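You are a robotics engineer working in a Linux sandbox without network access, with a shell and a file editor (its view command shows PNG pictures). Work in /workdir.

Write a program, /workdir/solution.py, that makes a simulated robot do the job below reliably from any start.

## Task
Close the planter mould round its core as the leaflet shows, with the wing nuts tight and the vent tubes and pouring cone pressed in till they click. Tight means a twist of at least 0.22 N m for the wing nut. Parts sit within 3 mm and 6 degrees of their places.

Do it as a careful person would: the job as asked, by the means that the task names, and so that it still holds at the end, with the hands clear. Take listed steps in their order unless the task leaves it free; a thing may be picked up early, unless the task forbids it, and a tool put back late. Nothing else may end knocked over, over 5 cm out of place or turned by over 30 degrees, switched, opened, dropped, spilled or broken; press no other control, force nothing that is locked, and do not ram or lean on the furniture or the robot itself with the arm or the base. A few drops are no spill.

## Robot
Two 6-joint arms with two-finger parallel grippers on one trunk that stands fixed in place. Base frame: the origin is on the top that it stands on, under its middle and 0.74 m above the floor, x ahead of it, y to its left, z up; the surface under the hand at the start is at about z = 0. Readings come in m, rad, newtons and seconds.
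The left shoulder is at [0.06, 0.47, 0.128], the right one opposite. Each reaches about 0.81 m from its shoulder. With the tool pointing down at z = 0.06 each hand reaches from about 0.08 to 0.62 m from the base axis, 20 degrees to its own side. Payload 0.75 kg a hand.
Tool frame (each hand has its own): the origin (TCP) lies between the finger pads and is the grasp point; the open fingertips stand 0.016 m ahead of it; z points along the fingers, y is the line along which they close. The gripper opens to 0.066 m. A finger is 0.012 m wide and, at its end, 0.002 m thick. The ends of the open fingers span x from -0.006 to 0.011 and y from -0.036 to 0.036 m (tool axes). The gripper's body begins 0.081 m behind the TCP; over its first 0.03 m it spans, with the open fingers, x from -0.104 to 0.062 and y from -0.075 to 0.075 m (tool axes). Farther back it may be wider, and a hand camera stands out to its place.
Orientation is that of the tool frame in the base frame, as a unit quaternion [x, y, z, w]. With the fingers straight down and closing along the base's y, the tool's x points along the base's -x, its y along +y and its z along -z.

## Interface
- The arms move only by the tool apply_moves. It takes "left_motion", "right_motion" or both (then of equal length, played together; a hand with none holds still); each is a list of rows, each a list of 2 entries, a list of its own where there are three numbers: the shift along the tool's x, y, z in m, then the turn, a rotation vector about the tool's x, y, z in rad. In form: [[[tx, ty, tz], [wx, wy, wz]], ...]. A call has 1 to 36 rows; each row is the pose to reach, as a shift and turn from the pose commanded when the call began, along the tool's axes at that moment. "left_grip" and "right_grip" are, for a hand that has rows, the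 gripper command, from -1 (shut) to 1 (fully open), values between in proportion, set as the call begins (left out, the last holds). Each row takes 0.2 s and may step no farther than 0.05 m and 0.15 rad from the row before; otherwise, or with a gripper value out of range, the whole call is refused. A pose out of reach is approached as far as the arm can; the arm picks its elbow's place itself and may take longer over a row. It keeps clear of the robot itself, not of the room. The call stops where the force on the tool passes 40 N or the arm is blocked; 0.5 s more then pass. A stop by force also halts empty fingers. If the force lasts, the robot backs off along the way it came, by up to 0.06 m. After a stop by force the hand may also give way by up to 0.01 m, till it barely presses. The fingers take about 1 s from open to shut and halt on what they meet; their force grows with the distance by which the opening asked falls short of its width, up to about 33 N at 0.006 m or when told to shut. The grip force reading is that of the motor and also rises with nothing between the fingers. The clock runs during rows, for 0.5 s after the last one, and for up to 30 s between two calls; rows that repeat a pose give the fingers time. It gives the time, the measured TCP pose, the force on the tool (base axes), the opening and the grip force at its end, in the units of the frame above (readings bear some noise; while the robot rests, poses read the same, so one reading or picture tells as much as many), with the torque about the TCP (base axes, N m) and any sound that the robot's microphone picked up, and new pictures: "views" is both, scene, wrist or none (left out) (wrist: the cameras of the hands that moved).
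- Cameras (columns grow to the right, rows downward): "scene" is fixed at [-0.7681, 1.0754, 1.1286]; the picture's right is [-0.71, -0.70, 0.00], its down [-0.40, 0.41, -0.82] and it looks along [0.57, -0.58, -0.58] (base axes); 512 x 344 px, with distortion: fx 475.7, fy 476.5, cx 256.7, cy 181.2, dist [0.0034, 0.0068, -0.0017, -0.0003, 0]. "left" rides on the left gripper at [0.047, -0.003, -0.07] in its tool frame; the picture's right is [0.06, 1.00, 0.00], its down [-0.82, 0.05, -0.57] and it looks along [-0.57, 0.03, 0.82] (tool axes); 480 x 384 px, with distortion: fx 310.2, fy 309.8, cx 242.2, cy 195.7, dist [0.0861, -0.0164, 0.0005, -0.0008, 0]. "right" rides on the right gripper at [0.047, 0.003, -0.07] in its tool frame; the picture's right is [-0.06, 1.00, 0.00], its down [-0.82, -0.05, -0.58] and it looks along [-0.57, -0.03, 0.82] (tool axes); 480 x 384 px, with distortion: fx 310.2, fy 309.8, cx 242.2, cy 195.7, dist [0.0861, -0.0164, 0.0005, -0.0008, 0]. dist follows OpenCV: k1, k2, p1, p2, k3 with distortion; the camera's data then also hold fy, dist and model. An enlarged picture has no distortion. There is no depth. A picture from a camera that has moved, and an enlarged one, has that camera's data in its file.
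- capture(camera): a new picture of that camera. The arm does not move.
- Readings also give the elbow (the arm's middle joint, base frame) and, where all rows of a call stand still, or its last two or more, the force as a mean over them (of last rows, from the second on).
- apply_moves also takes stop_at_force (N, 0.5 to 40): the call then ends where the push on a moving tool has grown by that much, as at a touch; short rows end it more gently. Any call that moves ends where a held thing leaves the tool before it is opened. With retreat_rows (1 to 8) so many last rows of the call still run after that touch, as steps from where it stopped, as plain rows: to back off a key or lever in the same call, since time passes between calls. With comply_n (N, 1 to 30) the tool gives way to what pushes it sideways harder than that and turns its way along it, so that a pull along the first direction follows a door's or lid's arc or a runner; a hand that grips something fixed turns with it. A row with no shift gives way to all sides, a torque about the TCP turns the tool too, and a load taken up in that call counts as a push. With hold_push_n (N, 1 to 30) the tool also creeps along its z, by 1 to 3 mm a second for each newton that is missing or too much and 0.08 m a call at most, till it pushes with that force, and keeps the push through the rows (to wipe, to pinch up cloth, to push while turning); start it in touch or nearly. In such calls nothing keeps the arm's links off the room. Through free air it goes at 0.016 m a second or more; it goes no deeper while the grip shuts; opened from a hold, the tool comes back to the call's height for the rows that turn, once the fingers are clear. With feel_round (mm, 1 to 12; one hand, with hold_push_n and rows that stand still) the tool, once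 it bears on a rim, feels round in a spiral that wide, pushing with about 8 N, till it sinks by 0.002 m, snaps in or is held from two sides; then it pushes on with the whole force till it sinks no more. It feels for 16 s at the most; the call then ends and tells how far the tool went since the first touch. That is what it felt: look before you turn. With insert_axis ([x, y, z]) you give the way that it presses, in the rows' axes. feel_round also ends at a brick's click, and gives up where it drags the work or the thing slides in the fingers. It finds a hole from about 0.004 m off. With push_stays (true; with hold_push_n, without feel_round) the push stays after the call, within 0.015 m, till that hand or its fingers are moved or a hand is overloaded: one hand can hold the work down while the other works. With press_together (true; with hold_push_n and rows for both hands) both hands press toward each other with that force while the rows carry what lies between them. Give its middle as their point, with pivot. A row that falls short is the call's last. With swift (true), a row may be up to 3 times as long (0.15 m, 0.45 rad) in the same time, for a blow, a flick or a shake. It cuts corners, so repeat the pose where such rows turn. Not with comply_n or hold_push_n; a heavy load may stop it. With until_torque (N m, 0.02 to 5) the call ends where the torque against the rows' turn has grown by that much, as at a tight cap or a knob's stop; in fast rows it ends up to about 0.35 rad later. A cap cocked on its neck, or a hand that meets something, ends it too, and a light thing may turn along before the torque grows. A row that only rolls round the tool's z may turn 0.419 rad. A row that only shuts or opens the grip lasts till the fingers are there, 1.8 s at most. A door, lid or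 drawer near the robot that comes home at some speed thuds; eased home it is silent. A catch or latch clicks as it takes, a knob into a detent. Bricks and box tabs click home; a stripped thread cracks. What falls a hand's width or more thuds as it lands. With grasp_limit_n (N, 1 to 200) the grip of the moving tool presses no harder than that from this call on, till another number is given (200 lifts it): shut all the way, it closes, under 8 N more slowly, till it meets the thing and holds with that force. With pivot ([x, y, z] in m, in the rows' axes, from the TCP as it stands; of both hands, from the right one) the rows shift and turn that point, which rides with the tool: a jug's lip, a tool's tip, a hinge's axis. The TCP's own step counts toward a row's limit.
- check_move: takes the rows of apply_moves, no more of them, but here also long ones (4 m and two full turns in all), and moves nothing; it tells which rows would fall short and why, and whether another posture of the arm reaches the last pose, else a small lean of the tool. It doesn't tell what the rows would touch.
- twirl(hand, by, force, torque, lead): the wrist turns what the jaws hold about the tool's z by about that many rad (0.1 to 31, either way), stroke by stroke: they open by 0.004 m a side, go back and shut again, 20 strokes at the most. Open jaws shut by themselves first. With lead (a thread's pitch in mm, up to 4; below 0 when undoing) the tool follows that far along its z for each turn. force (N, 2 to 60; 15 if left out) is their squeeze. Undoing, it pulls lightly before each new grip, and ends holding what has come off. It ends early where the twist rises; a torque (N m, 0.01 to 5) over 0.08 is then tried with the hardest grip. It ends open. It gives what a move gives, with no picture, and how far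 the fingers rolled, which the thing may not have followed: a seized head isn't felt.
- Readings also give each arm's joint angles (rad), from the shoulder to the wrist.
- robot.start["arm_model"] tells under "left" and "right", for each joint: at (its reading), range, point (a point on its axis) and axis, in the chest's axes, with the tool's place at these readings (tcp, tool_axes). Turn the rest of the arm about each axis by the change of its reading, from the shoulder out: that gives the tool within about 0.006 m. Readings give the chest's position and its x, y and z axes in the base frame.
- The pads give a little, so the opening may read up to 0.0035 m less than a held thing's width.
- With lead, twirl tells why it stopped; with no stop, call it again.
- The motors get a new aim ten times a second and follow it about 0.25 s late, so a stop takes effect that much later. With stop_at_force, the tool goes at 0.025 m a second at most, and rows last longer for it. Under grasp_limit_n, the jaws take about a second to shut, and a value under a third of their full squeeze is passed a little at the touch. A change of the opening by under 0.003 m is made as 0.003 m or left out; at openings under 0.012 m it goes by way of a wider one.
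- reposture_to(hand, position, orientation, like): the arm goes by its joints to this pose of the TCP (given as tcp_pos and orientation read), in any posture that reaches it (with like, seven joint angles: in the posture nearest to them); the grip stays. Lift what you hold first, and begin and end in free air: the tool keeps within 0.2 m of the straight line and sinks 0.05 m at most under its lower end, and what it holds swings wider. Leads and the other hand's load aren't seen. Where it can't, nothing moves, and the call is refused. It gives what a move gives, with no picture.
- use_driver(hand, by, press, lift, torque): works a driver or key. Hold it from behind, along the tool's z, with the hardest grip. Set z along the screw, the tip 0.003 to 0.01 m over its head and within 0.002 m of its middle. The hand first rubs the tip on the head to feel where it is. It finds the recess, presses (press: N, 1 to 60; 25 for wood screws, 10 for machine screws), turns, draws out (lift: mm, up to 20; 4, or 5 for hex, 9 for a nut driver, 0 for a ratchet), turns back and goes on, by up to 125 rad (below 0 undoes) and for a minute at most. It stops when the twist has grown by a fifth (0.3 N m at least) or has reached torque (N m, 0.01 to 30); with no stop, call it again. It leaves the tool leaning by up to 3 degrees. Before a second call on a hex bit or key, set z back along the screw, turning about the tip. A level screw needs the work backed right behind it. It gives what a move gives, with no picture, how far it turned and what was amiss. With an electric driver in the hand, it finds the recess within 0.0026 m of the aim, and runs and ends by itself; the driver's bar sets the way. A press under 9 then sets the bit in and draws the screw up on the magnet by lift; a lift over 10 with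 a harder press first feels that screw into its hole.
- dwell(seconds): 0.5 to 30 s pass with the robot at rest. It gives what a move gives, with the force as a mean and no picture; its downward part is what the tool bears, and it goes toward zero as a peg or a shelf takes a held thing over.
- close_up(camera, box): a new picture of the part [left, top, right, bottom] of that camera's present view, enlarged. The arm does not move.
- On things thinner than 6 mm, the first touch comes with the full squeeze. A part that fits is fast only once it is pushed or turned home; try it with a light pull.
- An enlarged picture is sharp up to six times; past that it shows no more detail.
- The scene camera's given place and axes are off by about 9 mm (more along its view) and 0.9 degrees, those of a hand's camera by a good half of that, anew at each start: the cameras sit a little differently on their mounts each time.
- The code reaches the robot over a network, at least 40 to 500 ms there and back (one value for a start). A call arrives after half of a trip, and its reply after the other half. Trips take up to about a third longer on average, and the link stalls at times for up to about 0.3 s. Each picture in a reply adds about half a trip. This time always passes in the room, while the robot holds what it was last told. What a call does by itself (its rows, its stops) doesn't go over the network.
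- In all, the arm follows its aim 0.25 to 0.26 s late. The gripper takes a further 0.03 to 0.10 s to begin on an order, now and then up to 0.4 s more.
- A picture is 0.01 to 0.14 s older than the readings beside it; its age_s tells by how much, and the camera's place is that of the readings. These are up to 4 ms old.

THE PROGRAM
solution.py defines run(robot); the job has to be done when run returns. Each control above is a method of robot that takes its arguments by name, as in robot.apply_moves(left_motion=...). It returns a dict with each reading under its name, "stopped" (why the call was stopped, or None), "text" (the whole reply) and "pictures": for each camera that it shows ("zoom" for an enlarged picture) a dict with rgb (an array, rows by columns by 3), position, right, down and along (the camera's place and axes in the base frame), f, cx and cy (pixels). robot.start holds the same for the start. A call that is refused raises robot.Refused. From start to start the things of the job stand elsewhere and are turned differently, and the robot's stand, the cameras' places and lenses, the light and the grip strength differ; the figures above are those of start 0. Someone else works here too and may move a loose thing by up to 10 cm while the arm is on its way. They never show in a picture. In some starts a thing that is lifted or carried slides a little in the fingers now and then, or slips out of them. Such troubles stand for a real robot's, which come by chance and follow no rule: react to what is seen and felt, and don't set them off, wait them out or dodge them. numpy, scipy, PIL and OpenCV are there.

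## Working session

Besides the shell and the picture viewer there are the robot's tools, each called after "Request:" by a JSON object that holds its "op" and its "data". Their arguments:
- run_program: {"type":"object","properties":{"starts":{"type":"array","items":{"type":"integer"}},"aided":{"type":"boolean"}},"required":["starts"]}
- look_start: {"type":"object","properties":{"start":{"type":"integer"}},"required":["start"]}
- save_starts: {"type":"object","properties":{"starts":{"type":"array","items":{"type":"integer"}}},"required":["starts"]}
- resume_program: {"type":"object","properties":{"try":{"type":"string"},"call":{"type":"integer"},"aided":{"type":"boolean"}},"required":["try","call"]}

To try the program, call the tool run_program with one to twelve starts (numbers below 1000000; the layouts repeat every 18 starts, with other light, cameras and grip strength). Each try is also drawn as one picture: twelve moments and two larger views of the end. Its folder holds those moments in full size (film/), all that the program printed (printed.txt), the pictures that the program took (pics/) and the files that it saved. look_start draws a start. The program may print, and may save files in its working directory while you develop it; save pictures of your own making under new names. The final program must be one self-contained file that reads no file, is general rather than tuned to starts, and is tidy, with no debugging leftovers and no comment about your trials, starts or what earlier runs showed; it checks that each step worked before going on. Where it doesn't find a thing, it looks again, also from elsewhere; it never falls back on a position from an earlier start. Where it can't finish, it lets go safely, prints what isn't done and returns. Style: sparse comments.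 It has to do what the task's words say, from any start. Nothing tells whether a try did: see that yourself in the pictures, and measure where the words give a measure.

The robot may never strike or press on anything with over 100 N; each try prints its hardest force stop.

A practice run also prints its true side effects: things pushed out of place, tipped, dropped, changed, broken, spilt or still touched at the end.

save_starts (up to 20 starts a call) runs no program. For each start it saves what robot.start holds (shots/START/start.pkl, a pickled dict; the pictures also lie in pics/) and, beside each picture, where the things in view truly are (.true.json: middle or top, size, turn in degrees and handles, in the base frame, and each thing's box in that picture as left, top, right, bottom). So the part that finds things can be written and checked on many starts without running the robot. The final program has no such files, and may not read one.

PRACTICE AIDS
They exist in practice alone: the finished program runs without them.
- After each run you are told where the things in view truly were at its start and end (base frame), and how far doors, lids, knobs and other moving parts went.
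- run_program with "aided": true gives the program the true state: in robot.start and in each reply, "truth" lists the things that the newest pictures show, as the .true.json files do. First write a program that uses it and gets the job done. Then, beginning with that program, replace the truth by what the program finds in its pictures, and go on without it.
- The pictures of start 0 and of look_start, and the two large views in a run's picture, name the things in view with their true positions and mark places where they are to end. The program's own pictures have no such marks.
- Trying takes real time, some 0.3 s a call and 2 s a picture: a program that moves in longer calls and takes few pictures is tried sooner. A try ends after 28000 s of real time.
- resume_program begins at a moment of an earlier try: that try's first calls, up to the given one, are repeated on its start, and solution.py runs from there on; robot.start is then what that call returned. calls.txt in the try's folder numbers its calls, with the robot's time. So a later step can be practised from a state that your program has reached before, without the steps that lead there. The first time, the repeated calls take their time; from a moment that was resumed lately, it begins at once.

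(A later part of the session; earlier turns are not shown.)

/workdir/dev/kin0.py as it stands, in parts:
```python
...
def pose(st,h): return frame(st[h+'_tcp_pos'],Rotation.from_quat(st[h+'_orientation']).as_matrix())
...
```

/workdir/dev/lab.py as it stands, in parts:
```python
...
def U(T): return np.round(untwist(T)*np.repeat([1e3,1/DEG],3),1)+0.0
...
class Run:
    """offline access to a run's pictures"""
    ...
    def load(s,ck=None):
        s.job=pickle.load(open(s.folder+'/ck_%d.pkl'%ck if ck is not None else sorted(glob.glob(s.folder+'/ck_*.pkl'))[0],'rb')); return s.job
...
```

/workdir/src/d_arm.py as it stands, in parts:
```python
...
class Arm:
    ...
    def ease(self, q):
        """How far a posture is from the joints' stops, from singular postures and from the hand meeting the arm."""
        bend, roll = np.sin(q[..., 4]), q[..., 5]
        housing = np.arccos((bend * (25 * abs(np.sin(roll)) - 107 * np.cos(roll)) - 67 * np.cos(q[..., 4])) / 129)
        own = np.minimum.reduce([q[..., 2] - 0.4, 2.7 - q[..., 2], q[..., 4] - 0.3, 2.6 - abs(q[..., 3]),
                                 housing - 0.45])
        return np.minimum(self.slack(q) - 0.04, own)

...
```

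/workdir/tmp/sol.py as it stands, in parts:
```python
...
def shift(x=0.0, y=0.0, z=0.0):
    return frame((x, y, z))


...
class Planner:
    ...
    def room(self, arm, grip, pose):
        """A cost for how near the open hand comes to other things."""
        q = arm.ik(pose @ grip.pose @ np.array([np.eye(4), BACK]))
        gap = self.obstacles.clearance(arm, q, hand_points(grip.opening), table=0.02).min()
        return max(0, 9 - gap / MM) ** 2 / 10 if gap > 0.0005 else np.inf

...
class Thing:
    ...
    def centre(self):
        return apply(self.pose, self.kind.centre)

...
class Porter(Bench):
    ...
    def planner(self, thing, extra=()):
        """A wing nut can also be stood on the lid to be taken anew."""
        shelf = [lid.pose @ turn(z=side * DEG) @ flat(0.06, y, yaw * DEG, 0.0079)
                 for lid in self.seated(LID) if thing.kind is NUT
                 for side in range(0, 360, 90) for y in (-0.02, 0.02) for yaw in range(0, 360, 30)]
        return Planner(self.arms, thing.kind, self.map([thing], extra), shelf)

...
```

```bash
cd /workdir && sed -n 315,378p runs/043_start27/o.txt | cut -c1-220; echo ......; sed -n 473,505p runs/043_start27/o.txt | cut -c1-220
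```

```text
== step 11 wing nut call 439 t=972
  plans [3.5 8.7 inf] [26, 40, 37]
  take wing nut right [ 0.092 -0.279 0.009] 0.0 [-0. -0.64 -0.77] 1
  locate ['0.75/120', '0.76/120', '0.42/107', '0.42/99'] [-0.1 2.8 1.1 -0.6 0.4 1.9]
  at [ 0.1 2.9 0.8 -0.1 0. -0.2]
  gap 0.0389 29.9
  held 0.67/220 [ 0.2 0.4 0. 0.4 3.4 -0.1] 0.58/220 [-1.7 -0.1 3.2 0. 4.9 -0.8]
  mould 0.63/30 [ 1.6 0.4 0.2 0. 0.3 -0.1]
  off [ 6.6 0.2 -8.8] [-2.6 -2.6 -0.6]
  held 0.59/220 [0.3 0.4 0. 0.3 3.3 0.1] 0.48/220 [-2.3 0.3 4.2 2.9 7.4 -0.2]
  mould 0.54/38 [1.9 0.6 0. 0. 0.3 0.2]
  off [1.7 1.1 0.4] [ 0.7 -0.1 0.1]
  height [-2. 0.5 6.6] [ 2.8 10.5 1.9]
   [465 apply_moves] stopped in row 2 (right hand): it sank and bears again, or is held from two sides; the commanded pose is now the measured one the right tool went since the first touch: [0.0045, -0.0014, -0.0051] | s
  height [ 1.7 -0.7 -5.6] [-2. -5.3 -3.1]
  held 0.53/220 [ 1.1 0.3 -0.2 0.5 1.4 0.1] 0.39/220 [-5. -0.6 10.5 1.6 7.2 -0.4]
  mould 0.34/46 [-1.2 -2.2 0.5 0. 0.1 0.5]
  off [2.2 5.8 4.3] [ 0.3 0.7 -2.5]
  held 0.54/220 [ 0.7 0.2 -0.6 0.3 1.9 0.7] 0.42/220 [-1.8 0.1 3.4 2.9 5.3 0.8]
  mould 0.51/43 [-1.6 0.1 -0.7 -0.1 0.1 0.5]
  off [1.7 2.2 4. ] [0.3 0.5 0.6]
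  height [-0.4 1.1 3.4] [ 5. 18. -3.]
   [483 apply_moves]  the right tool went since the first touch: [-0.0004, 0.0017, -0.0024]
  height [-1.9 3.3 -6.3] [-2.7 -8.5 9.6]
  held 0.55/220 [ 0.5 -0.1 -0.5 -0.2 -0.7 1.1] 0.41/220 [-2.2 -0.9 4.5 0.7 0.3 0.5]
  mould 0.62/32 [-1.9 2. 0.2 0. 0.2 -0.2]
  off [ 1.6 -1.9 6.2] [-1.4 1.7 2.5]
  held 0.57/220 [ 0.2 0.1 -0.7 0. 0.5 0.8] 0.40/220 [-4.5 -1. 7.8 0. 5.6 -1.2]
  mould 0.60/36 [-2.4 1.5 0.2 0. 0.2 0.1]
  off [ 2.5 -0.3 4.9] [-0.4 -0. -0.7]
  height [-1.2 1.7 3.3] [-1.4 5. -5.1]
   [501 apply_moves] stopped in row 2 (right hand): it sank and bears again, or is held from two sides; the commanded pose is now the measured one the right tool went since the first touch: [-0.0006, 0.0022, -0.0023] | s
  height [-2.1 5.7 -6.1] [-2.9 -7.6 -3.8]
  held 0.59/220 [-0.4 0.1 -1.5 -0.3 -1.9 1.1] 0.41/190 [-4.7 -0.8 6.1 -0.8 1.2 -0.3]
  mould 0.60/23 [-4.1 1.7 0.2 0. 0.1 0.1]
  off [ 4.6 -1.1 5. ] [-1.8 -0.7 2.4]
  held 0.43/220 [-1.3 -0.2 0.2 0.4 0.1 -0.1] 0.40/220 [-6.7 -0.9 8.5 0.4 5.5 -0.4]
  mould 0.48/29 [-2.4 1.9 0.1 0. 0.1 0. ]
  off [ 3.1 -0.5 3.6] [-1.3 -0.4 -1.5]
  height [-2.9 0.1 4.4] [ 1.3 20.6 -15.7]
   [519 apply_moves]  the right tool went since the first touch: [-0.0024, 0.0002, 0.0001]
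  height [-5.8 2.4 -4.6] [-2.5 10. -3.4]
  TROUBLE the wing nut did not go in
    truth [('ge clip', [0.237, 0.012, 0.06], 180)]
   [522 apply_moves] stopped in row 5 (right hand): the held thing left the tool; the commanded pose is now the measured one stopped in row 5 (right hand): the held thing left the tool; the commanded pose is now the meas
  trouble in recover a wing nut went missing
  found wing nut 0.59 (0.19,0.19)|0.46 (0.17,0.19)|0.46 (0.14,0.19)|0.29 (0.12,0.20)
  plans [8.7 inf] [40, 37]
  relay (np.float64(4.3), 'right', array([ 155.,  -70.,    0.,    0.,    0., -150.]))
  take wing nut right [ 0.266 -0.309 0.009] -0.0 [ 0. -0.77 -0.64] 8
  locate ['0.76/120', '0.74/120', '0.75/120'] [-3.4 0.4 -0.1 0.2 -0.9 -0.2]
  TROUBLE the fingers did not get round a wing nut
    truth [('ge clip', [0.237, 0.016, 0.06], 180)]
  plans [10.7 inf] [41, 37]
  relay (np.float64(5.0), 'right', array([259.8,  33.4, 116. ,   0. ,   0. , 125.2]))
  take wing nut right [ 0.263 -0.309 0.009] 0.0 [ 0. -0.87 -0.5 ] 8
  locate ['0.77/120', '0.77/119', '0.78/119'] [-0.5 -0.2 -0.3 -1.2 -0.7 0. ]
  TROUBLE the fingers did not get round a wing nut
    truth [('ge clip', [0.237, 0.016, 0.06], 180)]
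  plans [10.8 inf] [41, 37]
  relay (np.float64(5.3), 'right', array([ 219.9,   29.8,  116. ,    0. ,    0. , -174.8]))
  take wing nut right [ 0.262 -0.309 0.009] -0.0 [ 0. -0.97 -0.26] 8
  locate ['0.80/89', '0.79/88', '0.79/90'] [-0.2 0.4 -0.3 -0.5 -0.6 0.1]
  at [-0.5 -0.7 -1.6 0. -0.8 0.5]
......
== step 13 wing nut call 704 t=1590
  plans [] []
  locate ['0.40/3', '0.44/21', '0.39/63', '0.34/69'] [ 5.4 18.6 1.8 5.8 123.9 -123.9]
  TROUBLE a wing nut went missing
    truth [('ge clip', [0.238, 0.02, 0.06], 180), ('ing nut', [0.186, 0.126, 0.124], 121)]
  found wing nut 0.64 (0.12,0.40)|0.52 (0.36,0.01)|0.48 (0.33,0.01)|0.43 (0.13,0.38)
  plans [] []
  locate ['0.28/64', '0.28/66', '0.47/72'] [ 8.5 -13.2 2.1 100. -68.6 -120.5]
  TROUBLE no wing nut was found that could be taken
    truth [('ge clip', [0.238, 0.02, 0.06], 180), ('ing nut', [0.186, 0.126, 0.124], 121)]
  plans [] []
  locate ['0.29/76', '0.35/74', '0.35/66', '0.35/51'] [ 0.9 4.5 0. 0. 0. -4.8]
  TROUBLE a wing nut went missing
    truth [('ge clip', [0.238, 0.02, 0.06], 180), ('ing nut', [0.186, 0.126, 0.124], 121)]
  found wing nut 0.47 (0.25,0.43)|0.47 (0.30,0.21)|0.46 (0.00,0.38)|0.45 (0.17,0.20)|0.32 (0.16,0.21)
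  found wing nut 0.59 (0.13,0.19)|0.51 (0.18,0.20)|0.46 (0.12,0.39)|0.44 (0.16,0.21)|0.41 (0.14,0.41)
  plans [inf] [10]
  relay (np.float64(13.4), 'left', array([150.1, -61.5,  13.3, 117.7,  31.5,  17.8]))
  take wing nut left [0.129 0.194 0.028] 0.0 [ 0. -0.87 0.5 ] inf
  mould 0.49/75 [ 0.7 1.1 0.2 0.1 0. -0.1]
  examine 0.26/220 [ 0. 0. -2. -3.1 1. 173.7] 0.22/220 [ 1.9 -0.1 -1.1 1.2 -1.9 0.8] 0.23/220 [ 0.7 -2.8 -1.5 19.6 16.7 -3.5]
  TROUBLE a wing nut went missing
    truth [('ge clip', [0.238, 0.02, 0.06], 180), ('ing nut', [0.186, 0.126, 0.124], 121)]
  found wing nut 0.52 (-0.08,0.11)|0.48 (0.05,0.36)|0.48 (-0.07,0.19)|0.33 (-0.07,0.21)|0.32 (-0.06,0.28)
  plans [inf] [7]
  relay (np.float64(14.0), 'left', array([ 110.2, -105. ,   13.3,   91.4,   91.4,   51.7]))
  take wing nut left [-0.077 0.113 0.009] 0.0 [-0.24 -0.97 0.09] inf
  locate ['0.18/119', '0.35/115', '0.38/120'] [ -3. -17.8 0. -0.5 -22.2 -141.7]
  TROUBLE a wing nut went missing
    truth [('ge clip', [0.238, 0.02, 0.06], 180), ('ing nut', [0.186, 0.126, 0.124], 121)]
Traceback (most recent call last):
  File "/workdir/src/k_build.py", line 243, in mount
    arm, seat = self.fetch(kind, [s @ lift for s in self.open_seats(kind)], rise)
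```

```bash
cd /workdir && cat > dev/t_enter.py <<'E'
import glob,sys,re
for want in sys.argv[2:]:
  print('=====',want)
  for d in sorted(x for p in sys.argv[1].split(',') for x in glob.glob('/workdir/runs/%s_*'%p)):
    kind=None; cur=[]
    def flush():
        if cur and kind and want in kind: print(d[-9:],' '.join(cur))
    for l in open(d+'/o.txt'):
        w=l.split()
        if not w: continue
        if w[0]=='take': flush(); cur=[]; kind=l[7:20]; cur.append('z%.2f'%float(re.findall(r'\[([^\]]*)\]',l)[1].split()[2]))
        if w[0]=='height': cur.append('h['+','.join('%.1f'%float(x) for x in re.findall(r'\[([^\]]*)\]',l)[0].split())+']')
        if 'first touch' in l: cur.append('F('+','.join('%.1f'%(float(x)*1e3) for x in re.findall(r'first touch: \[([^\]]*)\]',l)[0].split(','))+')'+('S' if 'sank' in l else 'N' if 'snap' in l else 'D' if 'drag' in l or 'slid' in l else ''))
        if w[0]=='TROUBLE': cur.append('TROUBLE')
        if w[0]=='examine' and cur and not cur[-1].startswith('X') and len(cur)>1 and not any(c.startswith('X') for c in cur): cur.append('X'+re.findall(r'\[([^\]]*)\]',l)[0].split()[2])
    flush()
E
python dev/t_enter.py 042,043 wing vent | grep " h\["
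```

```text
42_start1 z-0.26 h[-0.9,0.2,0.2] F(-0.2,-0.2,-1.0) h[-1.4,-0.1,-7.7] X9.4
42_start1 z-0.26 h[-0.4,0.5,2.7] F(0.5,-0.5,-2.1) h[-0.1,0.0,-6.5] X7.6
42_start1 z-0.26 h[-0.5,0.4,1.2] F(-0.4,0.9,-2.2) h[-0.9,1.1,-8.1] X8.6
42_start1 z-0.00 h[-0.1,-0.2,1.0] F(0.1,0.0,-0.9) h[0.3,-0.1,-7.2] X8.5
3_start22 z-0.26 h[1.0,-0.5,0.2] F(-1.0,0.7,-1.6) h[0.1,0.2,-8.4] X11.5
3_start22 z-0.77 h[1.4,0.2,1.8] F(-1.2,0.5,-1.7) h[0.1,0.8,-6.9] X10.3 TROUBLE TROUBLE TROUBLE TROUBLE TROUBLE TROUBLE TROUBLE
3_start23 z-1.00 h[0.9,0.5,1.1] F(-0.5,-0.2,-1.5) h[0.4,0.6,-7.6] X9.6
3_start23 z-1.00 h[0.1,1.1,2.5] F(0.0,-0.1,-0.1) h[-0.0,0.9,-4.7] h[-0.4,1.0,2.2] F(-0.1,-0.1,-0.2) h[-0.4,0.9,-4.9] h[-0.3,1.3,2.5] F(0.3,-1.0,-2.2)S h[-0.3,0.1,-6.3] X8.9
3_start23 z-0.97 h[1.5,-0.1,3.4] F(0.0,0.2,-1.3) h[1.2,0.8,-5.9] X9.4
3_start23 z-0.26 h[0.9,0.2,0.7] F(0.0,0.0,-0.5) h[1.0,0.1,-6.8] X8.7
3_start26 z-0.26 h[-1.5,-0.1,2.0] F(-0.1,0.0,-0.5) h[0.7,0.5,-7.0] X9.2
3_start26 z-1.00 h[2.1,-1.9,3.8] F(-1.9,2.1,-3.0) h[0.2,-0.1,-6.2] X8.6
3_start26 z-0.00 h[-0.5,0.5,1.8] F(0.8,0.0,-1.2) h[1.4,-0.2,-6.8] X9.3
3_start26 z-0.00 h[-0.3,0.2,0.9] F(0.0,0.0,-0.7) h[0.2,-0.3,-7.9] X9.7
3_start27 z-0.26 h[0.0,0.0,2.8] F(0.3,-0.8,-1.8) h[0.1,-0.7,-6.1] X9.2
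3_start27 z-0.77 h[-2.0,0.5,6.6] F(4.5,-1.4,-5.1)S h[1.7,-0.7,-5.6] h[-0.4,1.1,3.4] F(-0.4,1.7,-2.4) h[-1.9,3.3,-6.3] h[-1.2,1.7,3.3] F(-0.6,2.2,-2.3)S h[-2.1,5.7,-6.1] h[-2.9,0.1,4.4] F(-2.4,0.2,0.1) h[-5.8,2.4,-4.6] TROUBLE
3_start27 z-1.00 h[-2.0,1.6,2.6] F(0.2,-0.1,-1.1) h[-1.7,1.9,-5.4] h[0.5,-0.5,4.6] F(-0.8,1.4,-3.1) h[-0.5,0.8,-5.5] X8.7
3_start27 z-0.26 h[-1.6,-0.2,1.0] F(0.0,-0.2,-0.5) h[-1.3,0.0,-7.4] X9. TROUBLE TROUBLE TROUBLE
3_start33 z-0.26 h[0.5,-0.8,2.2] F(-1.2,0.9,-1.6) h[-0.9,0.1,-6.9] X8.7
3_start33 z-0.26 h[1.2,0.7,2.0] F(-3.4,0.7,-2.7) h[-1.7,1.8,-7.8] X9.4
3_start33 z-0.26 h[-0.3,-0.3,2.0] F(-0.1,-0.1,-0.3) h[-0.4,-0.3,-5.3] h[-0.4,-0.1,1.8] F(-1.0,-0.3,-0.9) h[-1.6,-0.4,-6.3] X9.4
3_start33 z-0.00 h[0.2,-0.5,0.5] F(-0.2,-0.5,-1.0) h[0.0,-1.0,-7.6] X8.
3_start34 z-0.26 h[0.6,0.3,2.1] F(-1.6,0.4,-1.5) h[-2.8,1.0,-8.6] X10.2
3_start34 z-0.26 h[-1.0,-0.8,2.1] F(0.1,-0.2,-1.0) h[-0.6,-0.9,-5.9] X9.8
3_start34 z-0.64 h[-0.8,1.0,1.5] F(-0.2,0.0,-0.8) h[-1.1,1.1,-6.1] X7.9 TROUBLE
3_start34 z-0.26 h[-0.5,-0.6,1.8] F(0.0,0.0,-0.7) h[-0.3,-0.6,-5.9] X8.8
42_start1 z-0.26 h[-0.8,0.4,-2.0] F(0.3,1.4,-1.6) h[-0.3,2.1,-10.7] X3.1
42_start1 z-0.50 h[-0.4,1.0,4.5] F(-1.4,-1.0,-1.0) h[-1.7,-1.6,-10.4] X3.4
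42_start1 z-0.64 h[0.6,0.3,1.4] F(-5.4,1.2,-5.2)S h[-4.8,1.6,-10.8] h[0.5,-0.4,-2.4] F(0.4,0.3,-0.3)S h[1.0,-0.2,-9.9] X0.9
42_start1 z-0.50 h[0.8,-0.0,-0.2] F(2.0,1.3,-0.8) h[2.6,0.9,-9.0] X3.3
3_start23 z-0.26 h[0.7,0.5,-0.9] F(0.3,-1.2,-2.4) h[0.9,-0.4,-12.3] X3.1
3_start23 z-0.50 h[-1.1,0.3,3.8] F(1.5,-0.4,-5.9)S h[0.8,0.6,-9.2] X3.5
3_start23 z-0.50 h[0.3,-0.2,2.2] F(-0.2,0.7,-0.4) h[-0.1,0.2,-9.8] X3.2
3_start23 z-0.50 h[0.3,0.2,-0.1] F(0.8,1.2,-1.9)S h[1.2,1.4,-9.4] X-0.8
3_start26 z-0.26 h[-0.5,-0.1,2.5] F(0.4,-1.1,-1.6) h[0.2,-1.4,-11.0] X3.6
3_start26 z-0.26 h[-0.9,0.2,3.4] F(2.5,1.0,-6.6)S h[2.0,1.3,-10.4] X2.9
3_start26 z-0.50 h[-0.4,-0.0,-0.5] F(-0.2,1.0,-0.5) h[-0.2,1.3,-10.3] X3.7
3_start26 z-0.50 h[-0.9,-1.9,4.1] F(-1.8,3.9,-6.1)S h[-2.6,1.9,-9.0] X3.7
3_start33 z-0.26 h[0.8,0.9,2.9] F(-0.2,0.6,-5.1)S h[-0.2,2.0,-9.9] X2.1
3_start33 z-0.26 h[0.7,-0.6,3.0] F(-1.9,2.2,-6.0)S h[-1.3,0.8,-10.1] X3.4
3_start33 z-0.50 h[0.2,-0.3,-0.8] F(0.3,0.0,-0.9) h[0.6,-0.5,-8.9] X3.7
3_start33 z-0.50 h[-0.7,0.5,-1.9] F(-0.9,1.4,-0.8) h[-1.5,2.6,-10.2] TROUBLE TROUBLE X2.7
3_start34 z-0.26 h[1.1,0.7,2.1] F(0.3,0.2,-1.8) h[2.0,1.5,-6.7] h[1.1,-0.1,2.1] F(-0.2,1.0,-2.0) h[1.2,0.9,-7.2] X2.4 TROUBLE
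3_start34 z-0.26 h[1.2,0.2,2.5] F(0.2,1.4,-1.6) h[1.7,1.7,-6.2] h[-1.1,0.2,2.1] F(0.0,2.7,-7.2) h[-1.3,4.1,-13.4] h[-1.8,-0.3,1.3] F(1.1,-0.5,-2.3) h[-0.7,-0.6,-8.0] X-3. TROUBLE
3_start34 z-0.00 h[3.3,0.3,2.0] F(0.0,1.3,-1.7) h[4.4,2.6,-7.2] h[1.1,0.1,2.0] F(0.4,-1.7,-1.4) h[2.0,-1.6,-6.6] h[1.7,-0.4,2.5] F(-2.7,0.3,-3.7) h[-1.0,-0.1,-8.2] X2.7
3_start34 z-0.26 h[-1.2,-1.2,3.9] F(0.9,3.1,-6.0)S h[-0.0,1.9,-9.1] X3.6
3_start34 z-0.50 h[0.1,0.2,-0.5] F(-0.8,-1.1,-0.6) h[0.0,-1.5,-9.5] X3.1
3_start34 z-0.50 h[-1.1,-1.1,-3.3] F(0.8,1.9,-1.6) h[0.1,1.6,-12.0] X3.5
```

```bash
cd /workdir/dev && timeout 300 python t_bias.py 042 043 | cut -c1-150 | awk 'NR<4 || /mean/ || NR%3==0'; cd ..; python dev/t_enter.py 042,043 clip | grep " h\[" | cut -c1-200
```

```text
quarter 146 radial/tang/z mean [-0.6  0.1 -0. ] sd [0.6 0.8 0.8] | along view/across [-0.3 -0.1 -0. ] [0.8 0.8 0.8]
clip 71 radial/tang/z mean [1.  0.3 0.9] sd [1.1 1.  0.8] | along view/across [-1.1 -0.   0.9] [1.2 0.7 0.8]
    042_start1 202 left [ 0.8 -0.6  1.3] [-0.4 -0.  -0.9]
    042_start1 258 left [ 0.8 -1.5 -0. ] [-0. -0. -1.]
    042_start13 245 left [-0.6  1.8  2.9] [-0.1 -0.  -1. ]
    042_start15 253 left [2.2 1.2 1.9] [ 0. -0. -1.]
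    042_start8 222 left [0.6 0.1 0.9] [-0.3 -0.  -0.9]
    043_start21 252 left [2.1 0.7 1.5] [-0.4 -0.  -0.9]
    043_start21 291 left [1.3 0.  0.9] [-0.4 -0.1 -0.9]
    043_start21 321 left [1.2 0.4 0.2] [-0.4 -0.  -0.9]
    043_start21 357 left [1.1 0.3 1.4] [-0.4 -0.  -0.9]
    043_start21 388 left [1.8 0.2 1. ] [-0.4 -0.  -0.9]
    043_start21 431 left [ 1.4  0.6 -0.6] [-0.4 -0.  -0.9]
    043_start21 464 left [2.7 0.8 0.7] [-0.4 -0.  -0.9]
    043_start21 497 left [1.6 0.7 0.5] [-0.4 -0.  -0.9]
    043_start21 539 left [1.8 0.5 0.9] [-0.4 -0.  -0.9]
    043_start21 577 left [ 1.3 -0.   0.9] [-0.4 -0.  -0.9]
    043_start22 212 left [-0.7 -1.2  0.4] [-0.1 -0.  -1. ]
    043_start22 272 left [ 1.5 -2.3 -0.4] [ 0.  0. -1.]
    043_start23 242 left [1.1 0.3 0.7] [ 0.1  0.  -1. ]
    043_start26 233 left [-0.  -0.4  1. ] [-0.4 -0.  -0.9]
    043_start26 281 left [ 0.1 -0.1  2.3] [-0.  0. -1.]
    043_start27 250 left [ 2.1 -0.7  1.8] [-0.3 -0.  -0.9]
    043_start33 214 left [1.7 0.7 0.6] [-0.4 -0.  -0.9]
    043_start33 278 left [1.2 0.4 1. ] [-0. -0. -1.]
    043_start34 237 left [-1.3  0.2  1.4] [ 0.3  0.1 -0.9]
wing 25 radial/tang/z mean [ 0.1 -0.4 -0.2] sd [1.  1.3 1.1] | along view/across [ 0.2  0.1 -0.2] [1.2 1.2 1.1]
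vent 17 radial/tang/z mean [0.2 1.1 0.8] sd [0.9 1.9 1.3] | along view/across [-0.5 -1.1  0.8] [0.8 1.9 1.3]
42_start1 z-1.00 h[1.0,0.1,-1.2] F(-2.6,0.0,-64.3) h[-2.5,0.7,-74.3] X-2.8
42_start1 z-1.00 h[0.4,1.7,-0.7] F(0.0,-0.3,-77.4) h[-0.1,0.3,-88.1] X-0.2
42_start1 z-0.97 h[-0.8,-0.1,-3.1] h[-0.6,-0.8,-86.5] X0.1
42_start1 z-0.87 h[-1.8,-2.0,1.0] h[-0.4,-1.6,-88.2] X0.3
2_start13 z-1.00 h[1.6,1.1,-0.4] F(1.0,-2.5,-71.3) h[1.4,-0.9,-81.3] X-1.2
2_start13 z-1.00 h[1.8,0.5,0.2] h[0.5,0.1,-88.7] X-1.5
2_start13 z-0.87 h[0.9,1.3,0.7] h[0.6,-0.0,-77.5] X-1.6
2_start15 z-1.00 h[-0.6,-0.7,5.1] h[0.1,0.1,-75.6] X-0.6
2_start15 z-1.00 h[0.3,0.4,-0.7] h[0.3,1.0,-78.3] X-0.8
2_start15 z-0.87 h[-0.0,-0.6,1.9] F(-0.3,-0.4,-2.4) h[-0.8,0.2,-13.1] h[-0.4,-0.4,-1.2] F(0.1,-0.8,-4.2) h[2.2,-0.2,-16.4] h[2.3,-0.0,1.9] F(-3.8,-3.8,-9.4)S h[2.4,-2.2,-17.9] h[0.2,-0.4,0.9] F(-1.8,-
2_start15 z-0.97 h[0.4,-0.4,2.3] h[1.4,-0.4,-79.0] TROUBLE X-0.3 TROUBLE
42_start8 z-1.00 h[-0.9,0.6,-1.4] h[-0.2,0.7,-89.6] X0.
42_start8 z-1.00 h[1.9,1.1,-0.1] h[0.9,0.7,-75.9] X-1.3
42_start8 z-0.87 h[-0.1,1.0,1.9] h[-0.2,2.0,-73.7] X-1.4
3_start21 z-1.00 h[0.3,0.4,3.4] F(-0.5,0.2,-0.2) h[0.4,0.3,-3.9] h[1.0,1.4,3.1] F(0.1,0.0,0.0) h[1.1,1.5,-4.0] h[0.3,-0.7,3.2] F(5.2,-2.3,-1.1) h[5.7,-3.0,-4.9] h[1.5,0.3,3.4] F(5.8,-0.1,-0.9) h[7.7,0
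3_start21 z-1.00 h[0.7,-0.5,2.9] F(-0.6,0.7,0.0) h[0.5,0.3,-4.0] h[-0.1,0.3,3.5] F(-0.7,-0.3,0.1) h[-1.0,0.0,-3.5] h[0.6,-1.1,3.9] F(4.6,0.3,-0.8) h[5.2,-1.1,-4.2] h[0.5,-0.0,3.4] F(1.6,1.8,-0.4) h[2.
3_start21 z-1.00 h[1.5,0.3,2.9] F(-0.3,-0.4,0.0) h[0.9,0.4,-4.3] h[1.2,0.9,3.3] F(0.1,0.1,-0.1) h[1.5,1.1,-4.3] h[0.7,-0.9,3.0] F(4.8,-1.1,-1.0) h[5.8,-2.2,-4.9] h[0.6,-0.6,3.5] F(5.9,-0.8,-0.9) h[6.6
3_start21 z-1.00 h[-1.0,-0.2,3.7] F(-0.4,0.2,-0.2) h[-1.1,-0.1,-3.5] h[2.3,0.6,3.2] F(0.0,0.3,-0.2) h[2.3,1.0,-4.0] h[0.4,0.3,4.4] F(0.5,1.8,0.1) h[0.9,2.6,-2.9] h[-1.4,-0.9,4.2] F(-0.2,2.0,-0.1) h[-1
3_start21 z-1.00 h[1.9,1.0,3.3] F(-0.5,-0.2,-0.3) h[1.4,1.3,-4.0] h[-1.2,-0.7,3.5] F(-0.3,0.4,-0.1) h[-1.5,-0.3,-3.7] h[0.2,-0.1,3.2] F(6.2,-0.3,-0.9) h[6.4,-0.6,-4.4] h[-1.4,0.3,4.0] F(4.4,-1.1,-0.9)
3_start21 z-1.00 h[1.8,0.2,3.1] F(0.1,0.1,-0.2) h[2.2,0.3,-4.1] h[-0.2,0.2,3.8] F(-0.3,-0.3,-0.1) h[-0.4,-0.1,-3.4] h[0.9,-0.1,3.5] F(3.9,3.2,-0.8) h[5.1,3.0,-4.4] h[-0.0,-0.8,3.6] F(1.0,1.6,-0.2) h[0
3_start21 z-1.00 h[0.7,-0.1,3.0] F(-1.1,0.1,-0.1) h[-0.2,0.2,-4.2] h[0.3,-1.0,3.4] F(-0.2,0.3,0.0) h[-0.1,-0.4,-3.9] h[1.6,-0.7,3.3] F(5.1,0.6,-1.0) h[6.8,-0.3,-4.6] h[0.4,-0.6,3.7] F(1.6,0.9,-0.1) h[
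3_start22 z-0.97 h[0.7,-0.1,-1.1] h[0.8,0.7,-79.1] h[1.3,0.7,14.2] X-0.1
3_start22 z-1.00 h[0.2,-0.3,1.5] h[0.1,0.1,-78.1] h[0.4,0.4,15.2] F(2.1,1.9,0.1) h[3.0,1.3,-0.2] X12.6
3_start22 z-1.00 h[0.7,-0.1,-4.9] h[1.3,-0.7,-88.3] h[1.5,-0.7,5.0] X-1.5
3_start22 z-0.87 h[-0.3,-0.5,0.7] h[0.9,-0.9,-85.9] h[1.1,-1.1,7.4] X-0.5
3_start23 z-1.00 h[0.1,-0.6,-0.7] h[-0.2,-2.3,-88.4] h[-0.3,-2.3,4.9] X-2.1
3_start23 z-1.00 h[0.2,-0.4,-0.2] h[0.6,-2.0,-88.7] h[0.6,-1.7,4.6] X-0.8
3_start23 z-0.97 h[-1.4,-0.5,-2.4] h[-1.3,-1.5,-88.1] h[-2.0,-1.4,5.2] X-1.9
3_start23 z-1.00 h[0.4,-0.0,-0.6] h[-0.0,-1.4,-75.3] h[-0.2,-1.6,18.0] F(1.7,1.2,-0.1) h[1.7,-1.5,-1.6] X-1.4
3_start26 z-1.00 h[-1.1,-2.0,-0.3] h[0.1,-1.4,-89.4] h[-0.0,-1.5,3.9] X-0.8
3_start26 z-1.00 h[-0.7,-0.7,1.4] h[-0.3,0.3,-78.4] h[-0.3,0.4,14.9] X0.
3_start26 z-0.87 h[-1.7,-1.0,0.8] h[-1.5,1.2,-72.9] h[-1.5,1.2,20.4] F(0.5,-0.4,-1.1) h[-0.6,1.0,4.1] X-2.1
3_start26 z-0.87 h[-1.3,-0.4,-0.3] F(-0.7,-0.4,-2.1) h[-1.2,-2.5,-12.9] h[-1.3,0.5,-1.1] h[0.8,-1.1,-88.0] h[0.7,-1.1,5.3] X-0.1
3_start27 z-1.00 h[0.3,-0.1,0.3] h[1.2,0.1,-86.8] h[1.4,-0.0,6.5] X-1.6
3_start27 z-1.00 h[-0.3,0.3,-1.9] F(-0.2,1.4,-0.6) h[-0.6,1.4,-11.5] h[-0.9,1.3,81.8] F(0.6,-0.5,-0.3) h[0.4,0.4,81.7] F(0.8,-0.1,0.0) h[1.1,0.3,81.5] F(0.6,0.3,0.0) h[1.7,0.5,81.4] F(0.6,0.6,-0.1) X0
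3_start27 z-1.00 h[-0.8,-1.6,-0.2] h[0.7,-1.7,-87.7] h[0.5,-1.8,5.6] X-1.2
3_start27 z-0.97 h[-0.5,-1.0,0.9] h[1.2,-0.9,-87.7] h[0.9,-1.0,5.6] X-0.9
3_start27 z-1.00 h[-1.1,-0.1,0.8] h[-0.3,-1.1,-75.1] h[-0.3,-1.4,18.2] F(-0.7,1.8,-0.1) h[-0.8,-0.1,-1.3] X-1.
3_start33 z-1.00 h[-1.3,0.2,1.6] h[-0.6,0.7,-77.9] h[-0.9,0.7,15.4] F(0.9,-0.6,-0.2) h[0.5,0.1,-1.4] X0.2
3_start33 z-1.00 h[1.3,1.2,0.1] h[0.6,1.4,-76.5] h[0.5,1.3,16.8] F(-0.3,1.2,-0.2) h[0.3,2.6,-0.4] X22.
3_start33 z-0.87 h[1.2,0.3,-1.8] F(-2.1,-0.9,-76.8) h[-0.4,-0.5,-87.1] h[-0.7,-0.5,6.2] X-0.9
3_start33 z-0.87 h[-0.1,-0.5,4.0] h[0.2,-0.3,-73.9] h[0.1,-0.5,19.4] F(0.6,0.0,0.0) h[0.7,-0.7,3.8] X0.
3_start34 z-1.00 h[0.8,0.2,1.2] h[2.8,-0.8,-86.8] h[2.9,-0.8,6.5] X-1.9
3_start34 z-1.00 h[0.2,0.6,-0.6] h[2.0,0.6,-87.4] h[1.8,0.7,5.9] X-1.7
3_start34 z-1.00 h[-1.2,0.9,-1.1] h[0.6,-0.6,-89.2] h[0.6,-0.8,4.1] X-1.1
3_start34 z-1.00 h[-0.7,1.4,-0.6] F(2.5,-3.5,-71.2) h[1.9,-1.3,-80.6] h[1.5,-1.5,12.7] X-1.8
```

```bash
cd /workdir/dev && cat > t_slip.py <<'E'
from lab import *
for d in sorted(glob.glob('/workdir/runs/0[34]*')):
    if not os.path.exists(d+'/log.pkl'): continue
    try: log=pickle.load(open(d+'/log.pkl','rb'))
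    except Exception: continue
    if not log or len(log[0])!=4: continue
    for k,(n,nm,a,o) in enumerate(log):
        if o.get('stopped') and 'left the tool' in o['stopped']:
            side='left' if 'left hand' in o['stopped'] else 'right'
            j=k
            while j>0 and not (log[j][2].get(side+'_grip')==-1): j-=1
            g=log[j][3]
            print(os.path.basename(d),n,side,'calls since',k-j,'dt %.1f'%(o['time_s']-g['time_s']),'gap',g[side+'_finger_gap'],'from',g[side+'_tcp_pos'],'to',o[side+'_tcp_pos'],o['stopped'][11:17],o.get('heard'))
E
timeout 500 python t_slip.py
```

```text
040_start1 609 left calls since 10 dt 14.6 gap 0.0379 from [0.4629, -0.0373, 0.0196] to [0.2961, 0.106, 0.1403] row 6  None
040_start2 90 left calls since 2 dt 3.5 gap 0.0058 from [0.2843, 0.1985, 0.0847] to [0.2893, 0.1433, 0.1934] row 6  None
040_start7 172 left calls since 2 dt 2.7 gap 0.0062 from [0.5299, 0.3274, 0.0877] to [0.5295, 0.3278, 0.1183] row 1  None
041_start10 405 left calls since 2 dt 2.9 gap 0.0388 from [0.365, 0.0212, 0.1475] to [0.3623, 0.0231, 0.1927] row 4  None
042_start15 301 left calls since 58 dt 107.8 gap 0.0206 from [0.4088, 0.3711, 0.0861] to [0.3692, 0.0131, 0.2252] row 11 None
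043_start23 289 right calls since 1 dt 2.1 gap 0.0388 from [0.297, -0.1873, 0.0156] to [0.2975, -0.1854, 0.0474] row 4  None
043_start23 459 right calls since 1 dt 2.0 gap 0.0388 from [0.266, -0.1127, 0.0109] to [0.267, -0.1111, 0.0417] row 3  None
043_start27 522 right calls since 74 dt 157.1 gap 0.0389 from [0.0664, -0.2569, 0.0202] to [0.1651, 0.1497, 0.2461] row 5  None
043_start31 119 left calls since 1 dt 2.0 gap 0.0053 from [0.2792, 0.2246, 0.0897] to [0.2802, 0.2239, 0.1212] row 3  None
043_start31 135 left calls since 2 dt 2.4 gap 0.0053 from [0.1526, 0.135, 0.0889] to [0.1529, 0.133, 0.1211] row 1  None
043_start33 437 right calls since 1 dt 1.9 gap 0.0108 from [0.0414, -0.3087, 0.0163] to [0.0412, -0.3075, 0.047] row 4  None
043_start34 351 left calls since 102 dt 230.9 gap 0.0205 from [0.3504, 0.4076, 0.0901] to [0.2885, -0.0057, 0.1429] row 1  None
```

```bash
cd /workdir/dev && cat > a_tmp.py <<'E'
from lab import *
r=Run('043_start31',4); job=r.job
th=[t for t in job.things if t.kind is QUARTER and t.seat is None][0]
print(U(th.pose),th.pose[:3,:3].round(2),th.centre())
pl=job.planner(th)
for arm in job.arms:
  for g in QUARTER.grips:
    T=th.pose@g.pose
    if T[2,2]<0.1:
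        q=arm.ik(T); low=(T[2,:3]@g.bulk.T).min()+T[2,3]
        print(arm.side,g.cost,round(g.width*1e3,1),T[:3,2].round(2),'dip %.1f low %.1f'%(g.dip(T)*1e3,low*1e3),'ease',[round(float(arm.ease(arm.ik(X))),2) for X in (T,T@BACK,shift(z=.06)@T)],'room',pl.room(arm,g,th.pose))
print([ (t.kind.name,t.centre().round(3)) for t in job.things if norm(t.centre()-th.centre())<.25])
E
timeout 500 python a_tmp.py; ls ../runs/043_start31/d_* | tail -4
```

```text
[ 154.8  137.3  -38.5 -111.5  -28.1 -111.5] [[ 0.    0.47  0.88]
 [ 0.   -0.88  0.47]
 [ 1.    0.   -0.  ]] [0.1943 0.1585 0.0225]
left 0 7.0 [-0.88 -0.47  0.  ] dip 0.0 low -59.0 ease [0.34, 0.25, 0.29] room inf
left 0 7.0 [-0.88 -0.47  0.  ] dip 0.0 low -59.0 ease [0.34, 0.25, 0.29] room inf
left 0.2 7.0 [-0.88 -0.47  0.  ] dip 0.0 low -69.5 ease [0.36, 0.26, 0.3] room inf
left 0.2 7.0 [-0.88 -0.47  0.  ] dip 0.0 low -69.5 ease [0.33, 0.24, 0.28] room inf
left 0.5 7.0 [-0.73 -0.69  0.  ] dip 0.0 low -59.0 ease [0.43, 0.4, 0.43] room inf
left 0.5 7.0 [-0.97 -0.23  0.  ] dip 0.0 low -59.0 ease [0.19, 0.08, 0.13] room inf
left 0.3 7.0 [-0.73 -0.68  0.07] dip 0.0 low -76.9 ease [0.38, 0.35, 0.38] room inf
left 0.3 7.0 [-0.97 -0.24  0.07] dip 0.0 low -76.9 ease [0.14, 0.03, 0.09] room inf
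left 1.5 7.0 [-0.97 -0.23  0.  ] dip 0.0 low -59.0 ease [0.2, 0.08, 0.13] room inf
left 1.5 7.0 [-0.73 -0.69  0.  ] dip 0.0 low -59.0 ease [0.42, 0.39, 0.43] room inf
left 2.5 7.0 [-0.97 -0.23  0.04] dip 0.0 low -69.2 ease [0.16, 0.04, 0.07] room inf
left 2.5 7.0 [-0.73 -0.68  0.04] dip 0.0 low -69.2 ease [0.4, 0.36, 0.39] room inf
left 8 7.0 [-1.    0.03  0.  ] dip 0.0 low -59.0 ease [0.04, -0.1, -0.03] room inf
left 8 7.0 [-0.53 -0.85  0.  ] dip 0.0 low -59.0 ease [0.47, 0.46, 0.41] room inf
left inf 6.5 [-0.78  0.24 -0.58] dip 0.0 low 2.2 ease [0.28, 0.08, 0.16] room inf
left inf 6.5 [-0.68  0.36 -0.64] dip 0.0 low 9.0 ease [0.25, 0.03, 0.12] room inf
left inf 6.5 [-0.55  0.48 -0.68] dip 0.0 low 14.4 ease [0.23, -0.02, 0.09] room inf
left inf 6.5 [-0.78  0.24 -0.58] dip 0.0 low -3.0 ease [0.28, 0.08, 0.17] room inf
left inf 6.5 [-0.68  0.36 -0.64] dip 0.0 low 5.1 ease [0.25, 0.03, 0.13] room inf
left inf 6.5 [-0.55  0.48 -0.68] dip 0.0 low 12.0 ease [0.23, -0.01, 0.1] room inf
left inf 6.5 [-0.23 -0.78 -0.58] dip 0.0 low 2.2 ease [-0.0, -0.0, 0.05] room 0.0
left inf 6.5 [-0.07 -0.76 -0.64] dip 0.0 low 9.0 ease [-0.08, -0.11, -0.02] room 0.0
left inf 6.5 [ 0.1  -0.72 -0.68] dip 0.0 low 14.4 ease [-0.14, -0.19, -0.06] room 0.0
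left inf 6.5 [-0.23 -0.78 -0.58] dip 0.0 low -3.0 ease [0.01, 0.01, 0.06] room inf
left inf 6.5 [-0.07 -0.76 -0.64] dip 0.0 low 5.1 ease [-0.07, -0.1, -0.01] room inf
left inf 6.5 [ 0.1  -0.72 -0.68] dip 0.0 low 12.0 ease [-0.14, -0.18, -0.05] room 0.8999999687075618
right 0 7.0 [-0.88 -0.47  0.  ] dip 0.0 low -59.0 ease [-0.31, -0.35, -0.32] room inf
right 0 7.0 [-0.88 -0.47  0.  ] dip 0.0 low -59.0 ease [-0.31, -0.35, -0.32] room inf
right 0.2 7.0 [-0.88 -0.47  0.  ] dip 0.0 low -69.5 ease [-0.31, -0.33, -0.3] room inf
right 0.2 7.0 [-0.88 -0.47  0.  ] dip 0.0 low -69.5 ease [-0.33, -0.37, -0.34] room inf
right 0.5 7.0 [-0.73 -0.69  0.  ] dip 0.0 low -59.0 ease [-0.51, -0.54, -0.52] room inf
right 0.5 7.0 [-0.97 -0.23  0.  ] dip 0.0 low -59.0 ease [-0.32, -0.31, -0.24] room inf
right 0.3 7.0 [-0.73 -0.68  0.07] dip 0.0 low -76.9 ease [-0.5, -0.53, -0.51] room inf
right 0.3 7.0 [-0.97 -0.24  0.07] dip 0.0 low -76.9 ease [-0.34, -0.34, -0.26] room inf
right 1.5 7.0 [-0.97 -0.23  0.  ] dip 0.0 low -59.0 ease [-0.32, -0.31, -0.24] room inf
right 1.5 7.0 [-0.73 -0.69  0.  ] dip 0.0 low -59.0 ease [-0.51, -0.54, -0.53] room inf
right 2.5 7.0 [-0.97 -0.23  0.04] dip 0.0 low -69.2 ease [-0.33, -0.33, -0.25] room inf
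right 2.5 7.0 [-0.73 -0.68  0.04] dip 0.0 low -69.2 ease [-0.51, -0.54, -0.52] room inf
right 8 7.0 [-1.    0.03  0.  ] dip 0.0 low -59.0 ease [-0.32, -0.32, -0.24] room inf
right 8 7.0 [-0.53 -0.85  0.  ] dip 0.0 low -59.0 ease [-0.7, -0.72, -0.73] room inf
right inf 6.5 [-0.78  0.24 -0.58] dip 0.0 low 2.2 ease [-0.2, -0.2, -0.2] room inf
right inf 6.5 [-0.68  0.36 -0.64] dip 0.0 low 9.0 ease [0.06, 0.03, 0.08] room inf
right inf 6.5 [-0.55  0.48 -0.68] dip 0.0 low 14.4 ease [-0.03, -0.03, 0.08] room inf
right inf 6.5 [-0.78  0.24 -0.58] dip 0.0 low -3.0 ease [-0.2, -0.2, -0.2] room inf
right inf 6.5 [-0.68  0.36 -0.64] dip 0.0 low 5.1 ease [0.01, -0.1, -0.06] room inf
right inf 6.5 [-0.55  0.48 -0.68] dip 0.0 low 12.0 ease [0.24, 0.32, 0.32] room inf
right inf 6.5 [-0.23 -0.78 -0.58] dip 0.0 low 2.2 ease [-0.35, -0.39, -0.42] room inf
right inf 6.5 [-0.07 -0.76 -0.64] dip 0.0 low 9.0 ease [-0.3, -0.33, -0.37] room inf
right inf 6.5 [ 0.1  -0.72 -0.68] dip 0.0 low 14.4 ease [-0.22, -0.26, -0.29] room inf
right inf 6.5 [-0.23 -0.78 -0.58] dip 0.0 low -3.0 ease [-0.35, -0.39, -0.42] room 0.0
right inf 6.5 [-0.07 -0.76 -0.64] dip 0.0 low 5.1 ease [-0.29, -0.33, -0.36] room 0.0
right inf 6.5 [ 0.1  -0.72 -0.68] dip 0.0 low 12.0 ease [-0.22, -0.26, -0.29] room 0.0
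[('plate', array([0.381, 0.024, 0.063])), ('quarter', array([0.348, 0.075, 0.063])), ('quarter', array([ 0.33 , -0.009,  0.063])), ('core', array([0.381, 0.024, 0.058])), ('clip', array([0.272, 0.389, 0.047])), ('quarter', array([0.194, 0.159, 0.022]))]
../runs/043_start31/d_0221_l.jpg
../runs/043_start31/d_0223_l.jpg
../runs/043_start31/d_0225_l.jpg
../runs/043_start31/d_0227_l.jpg
```

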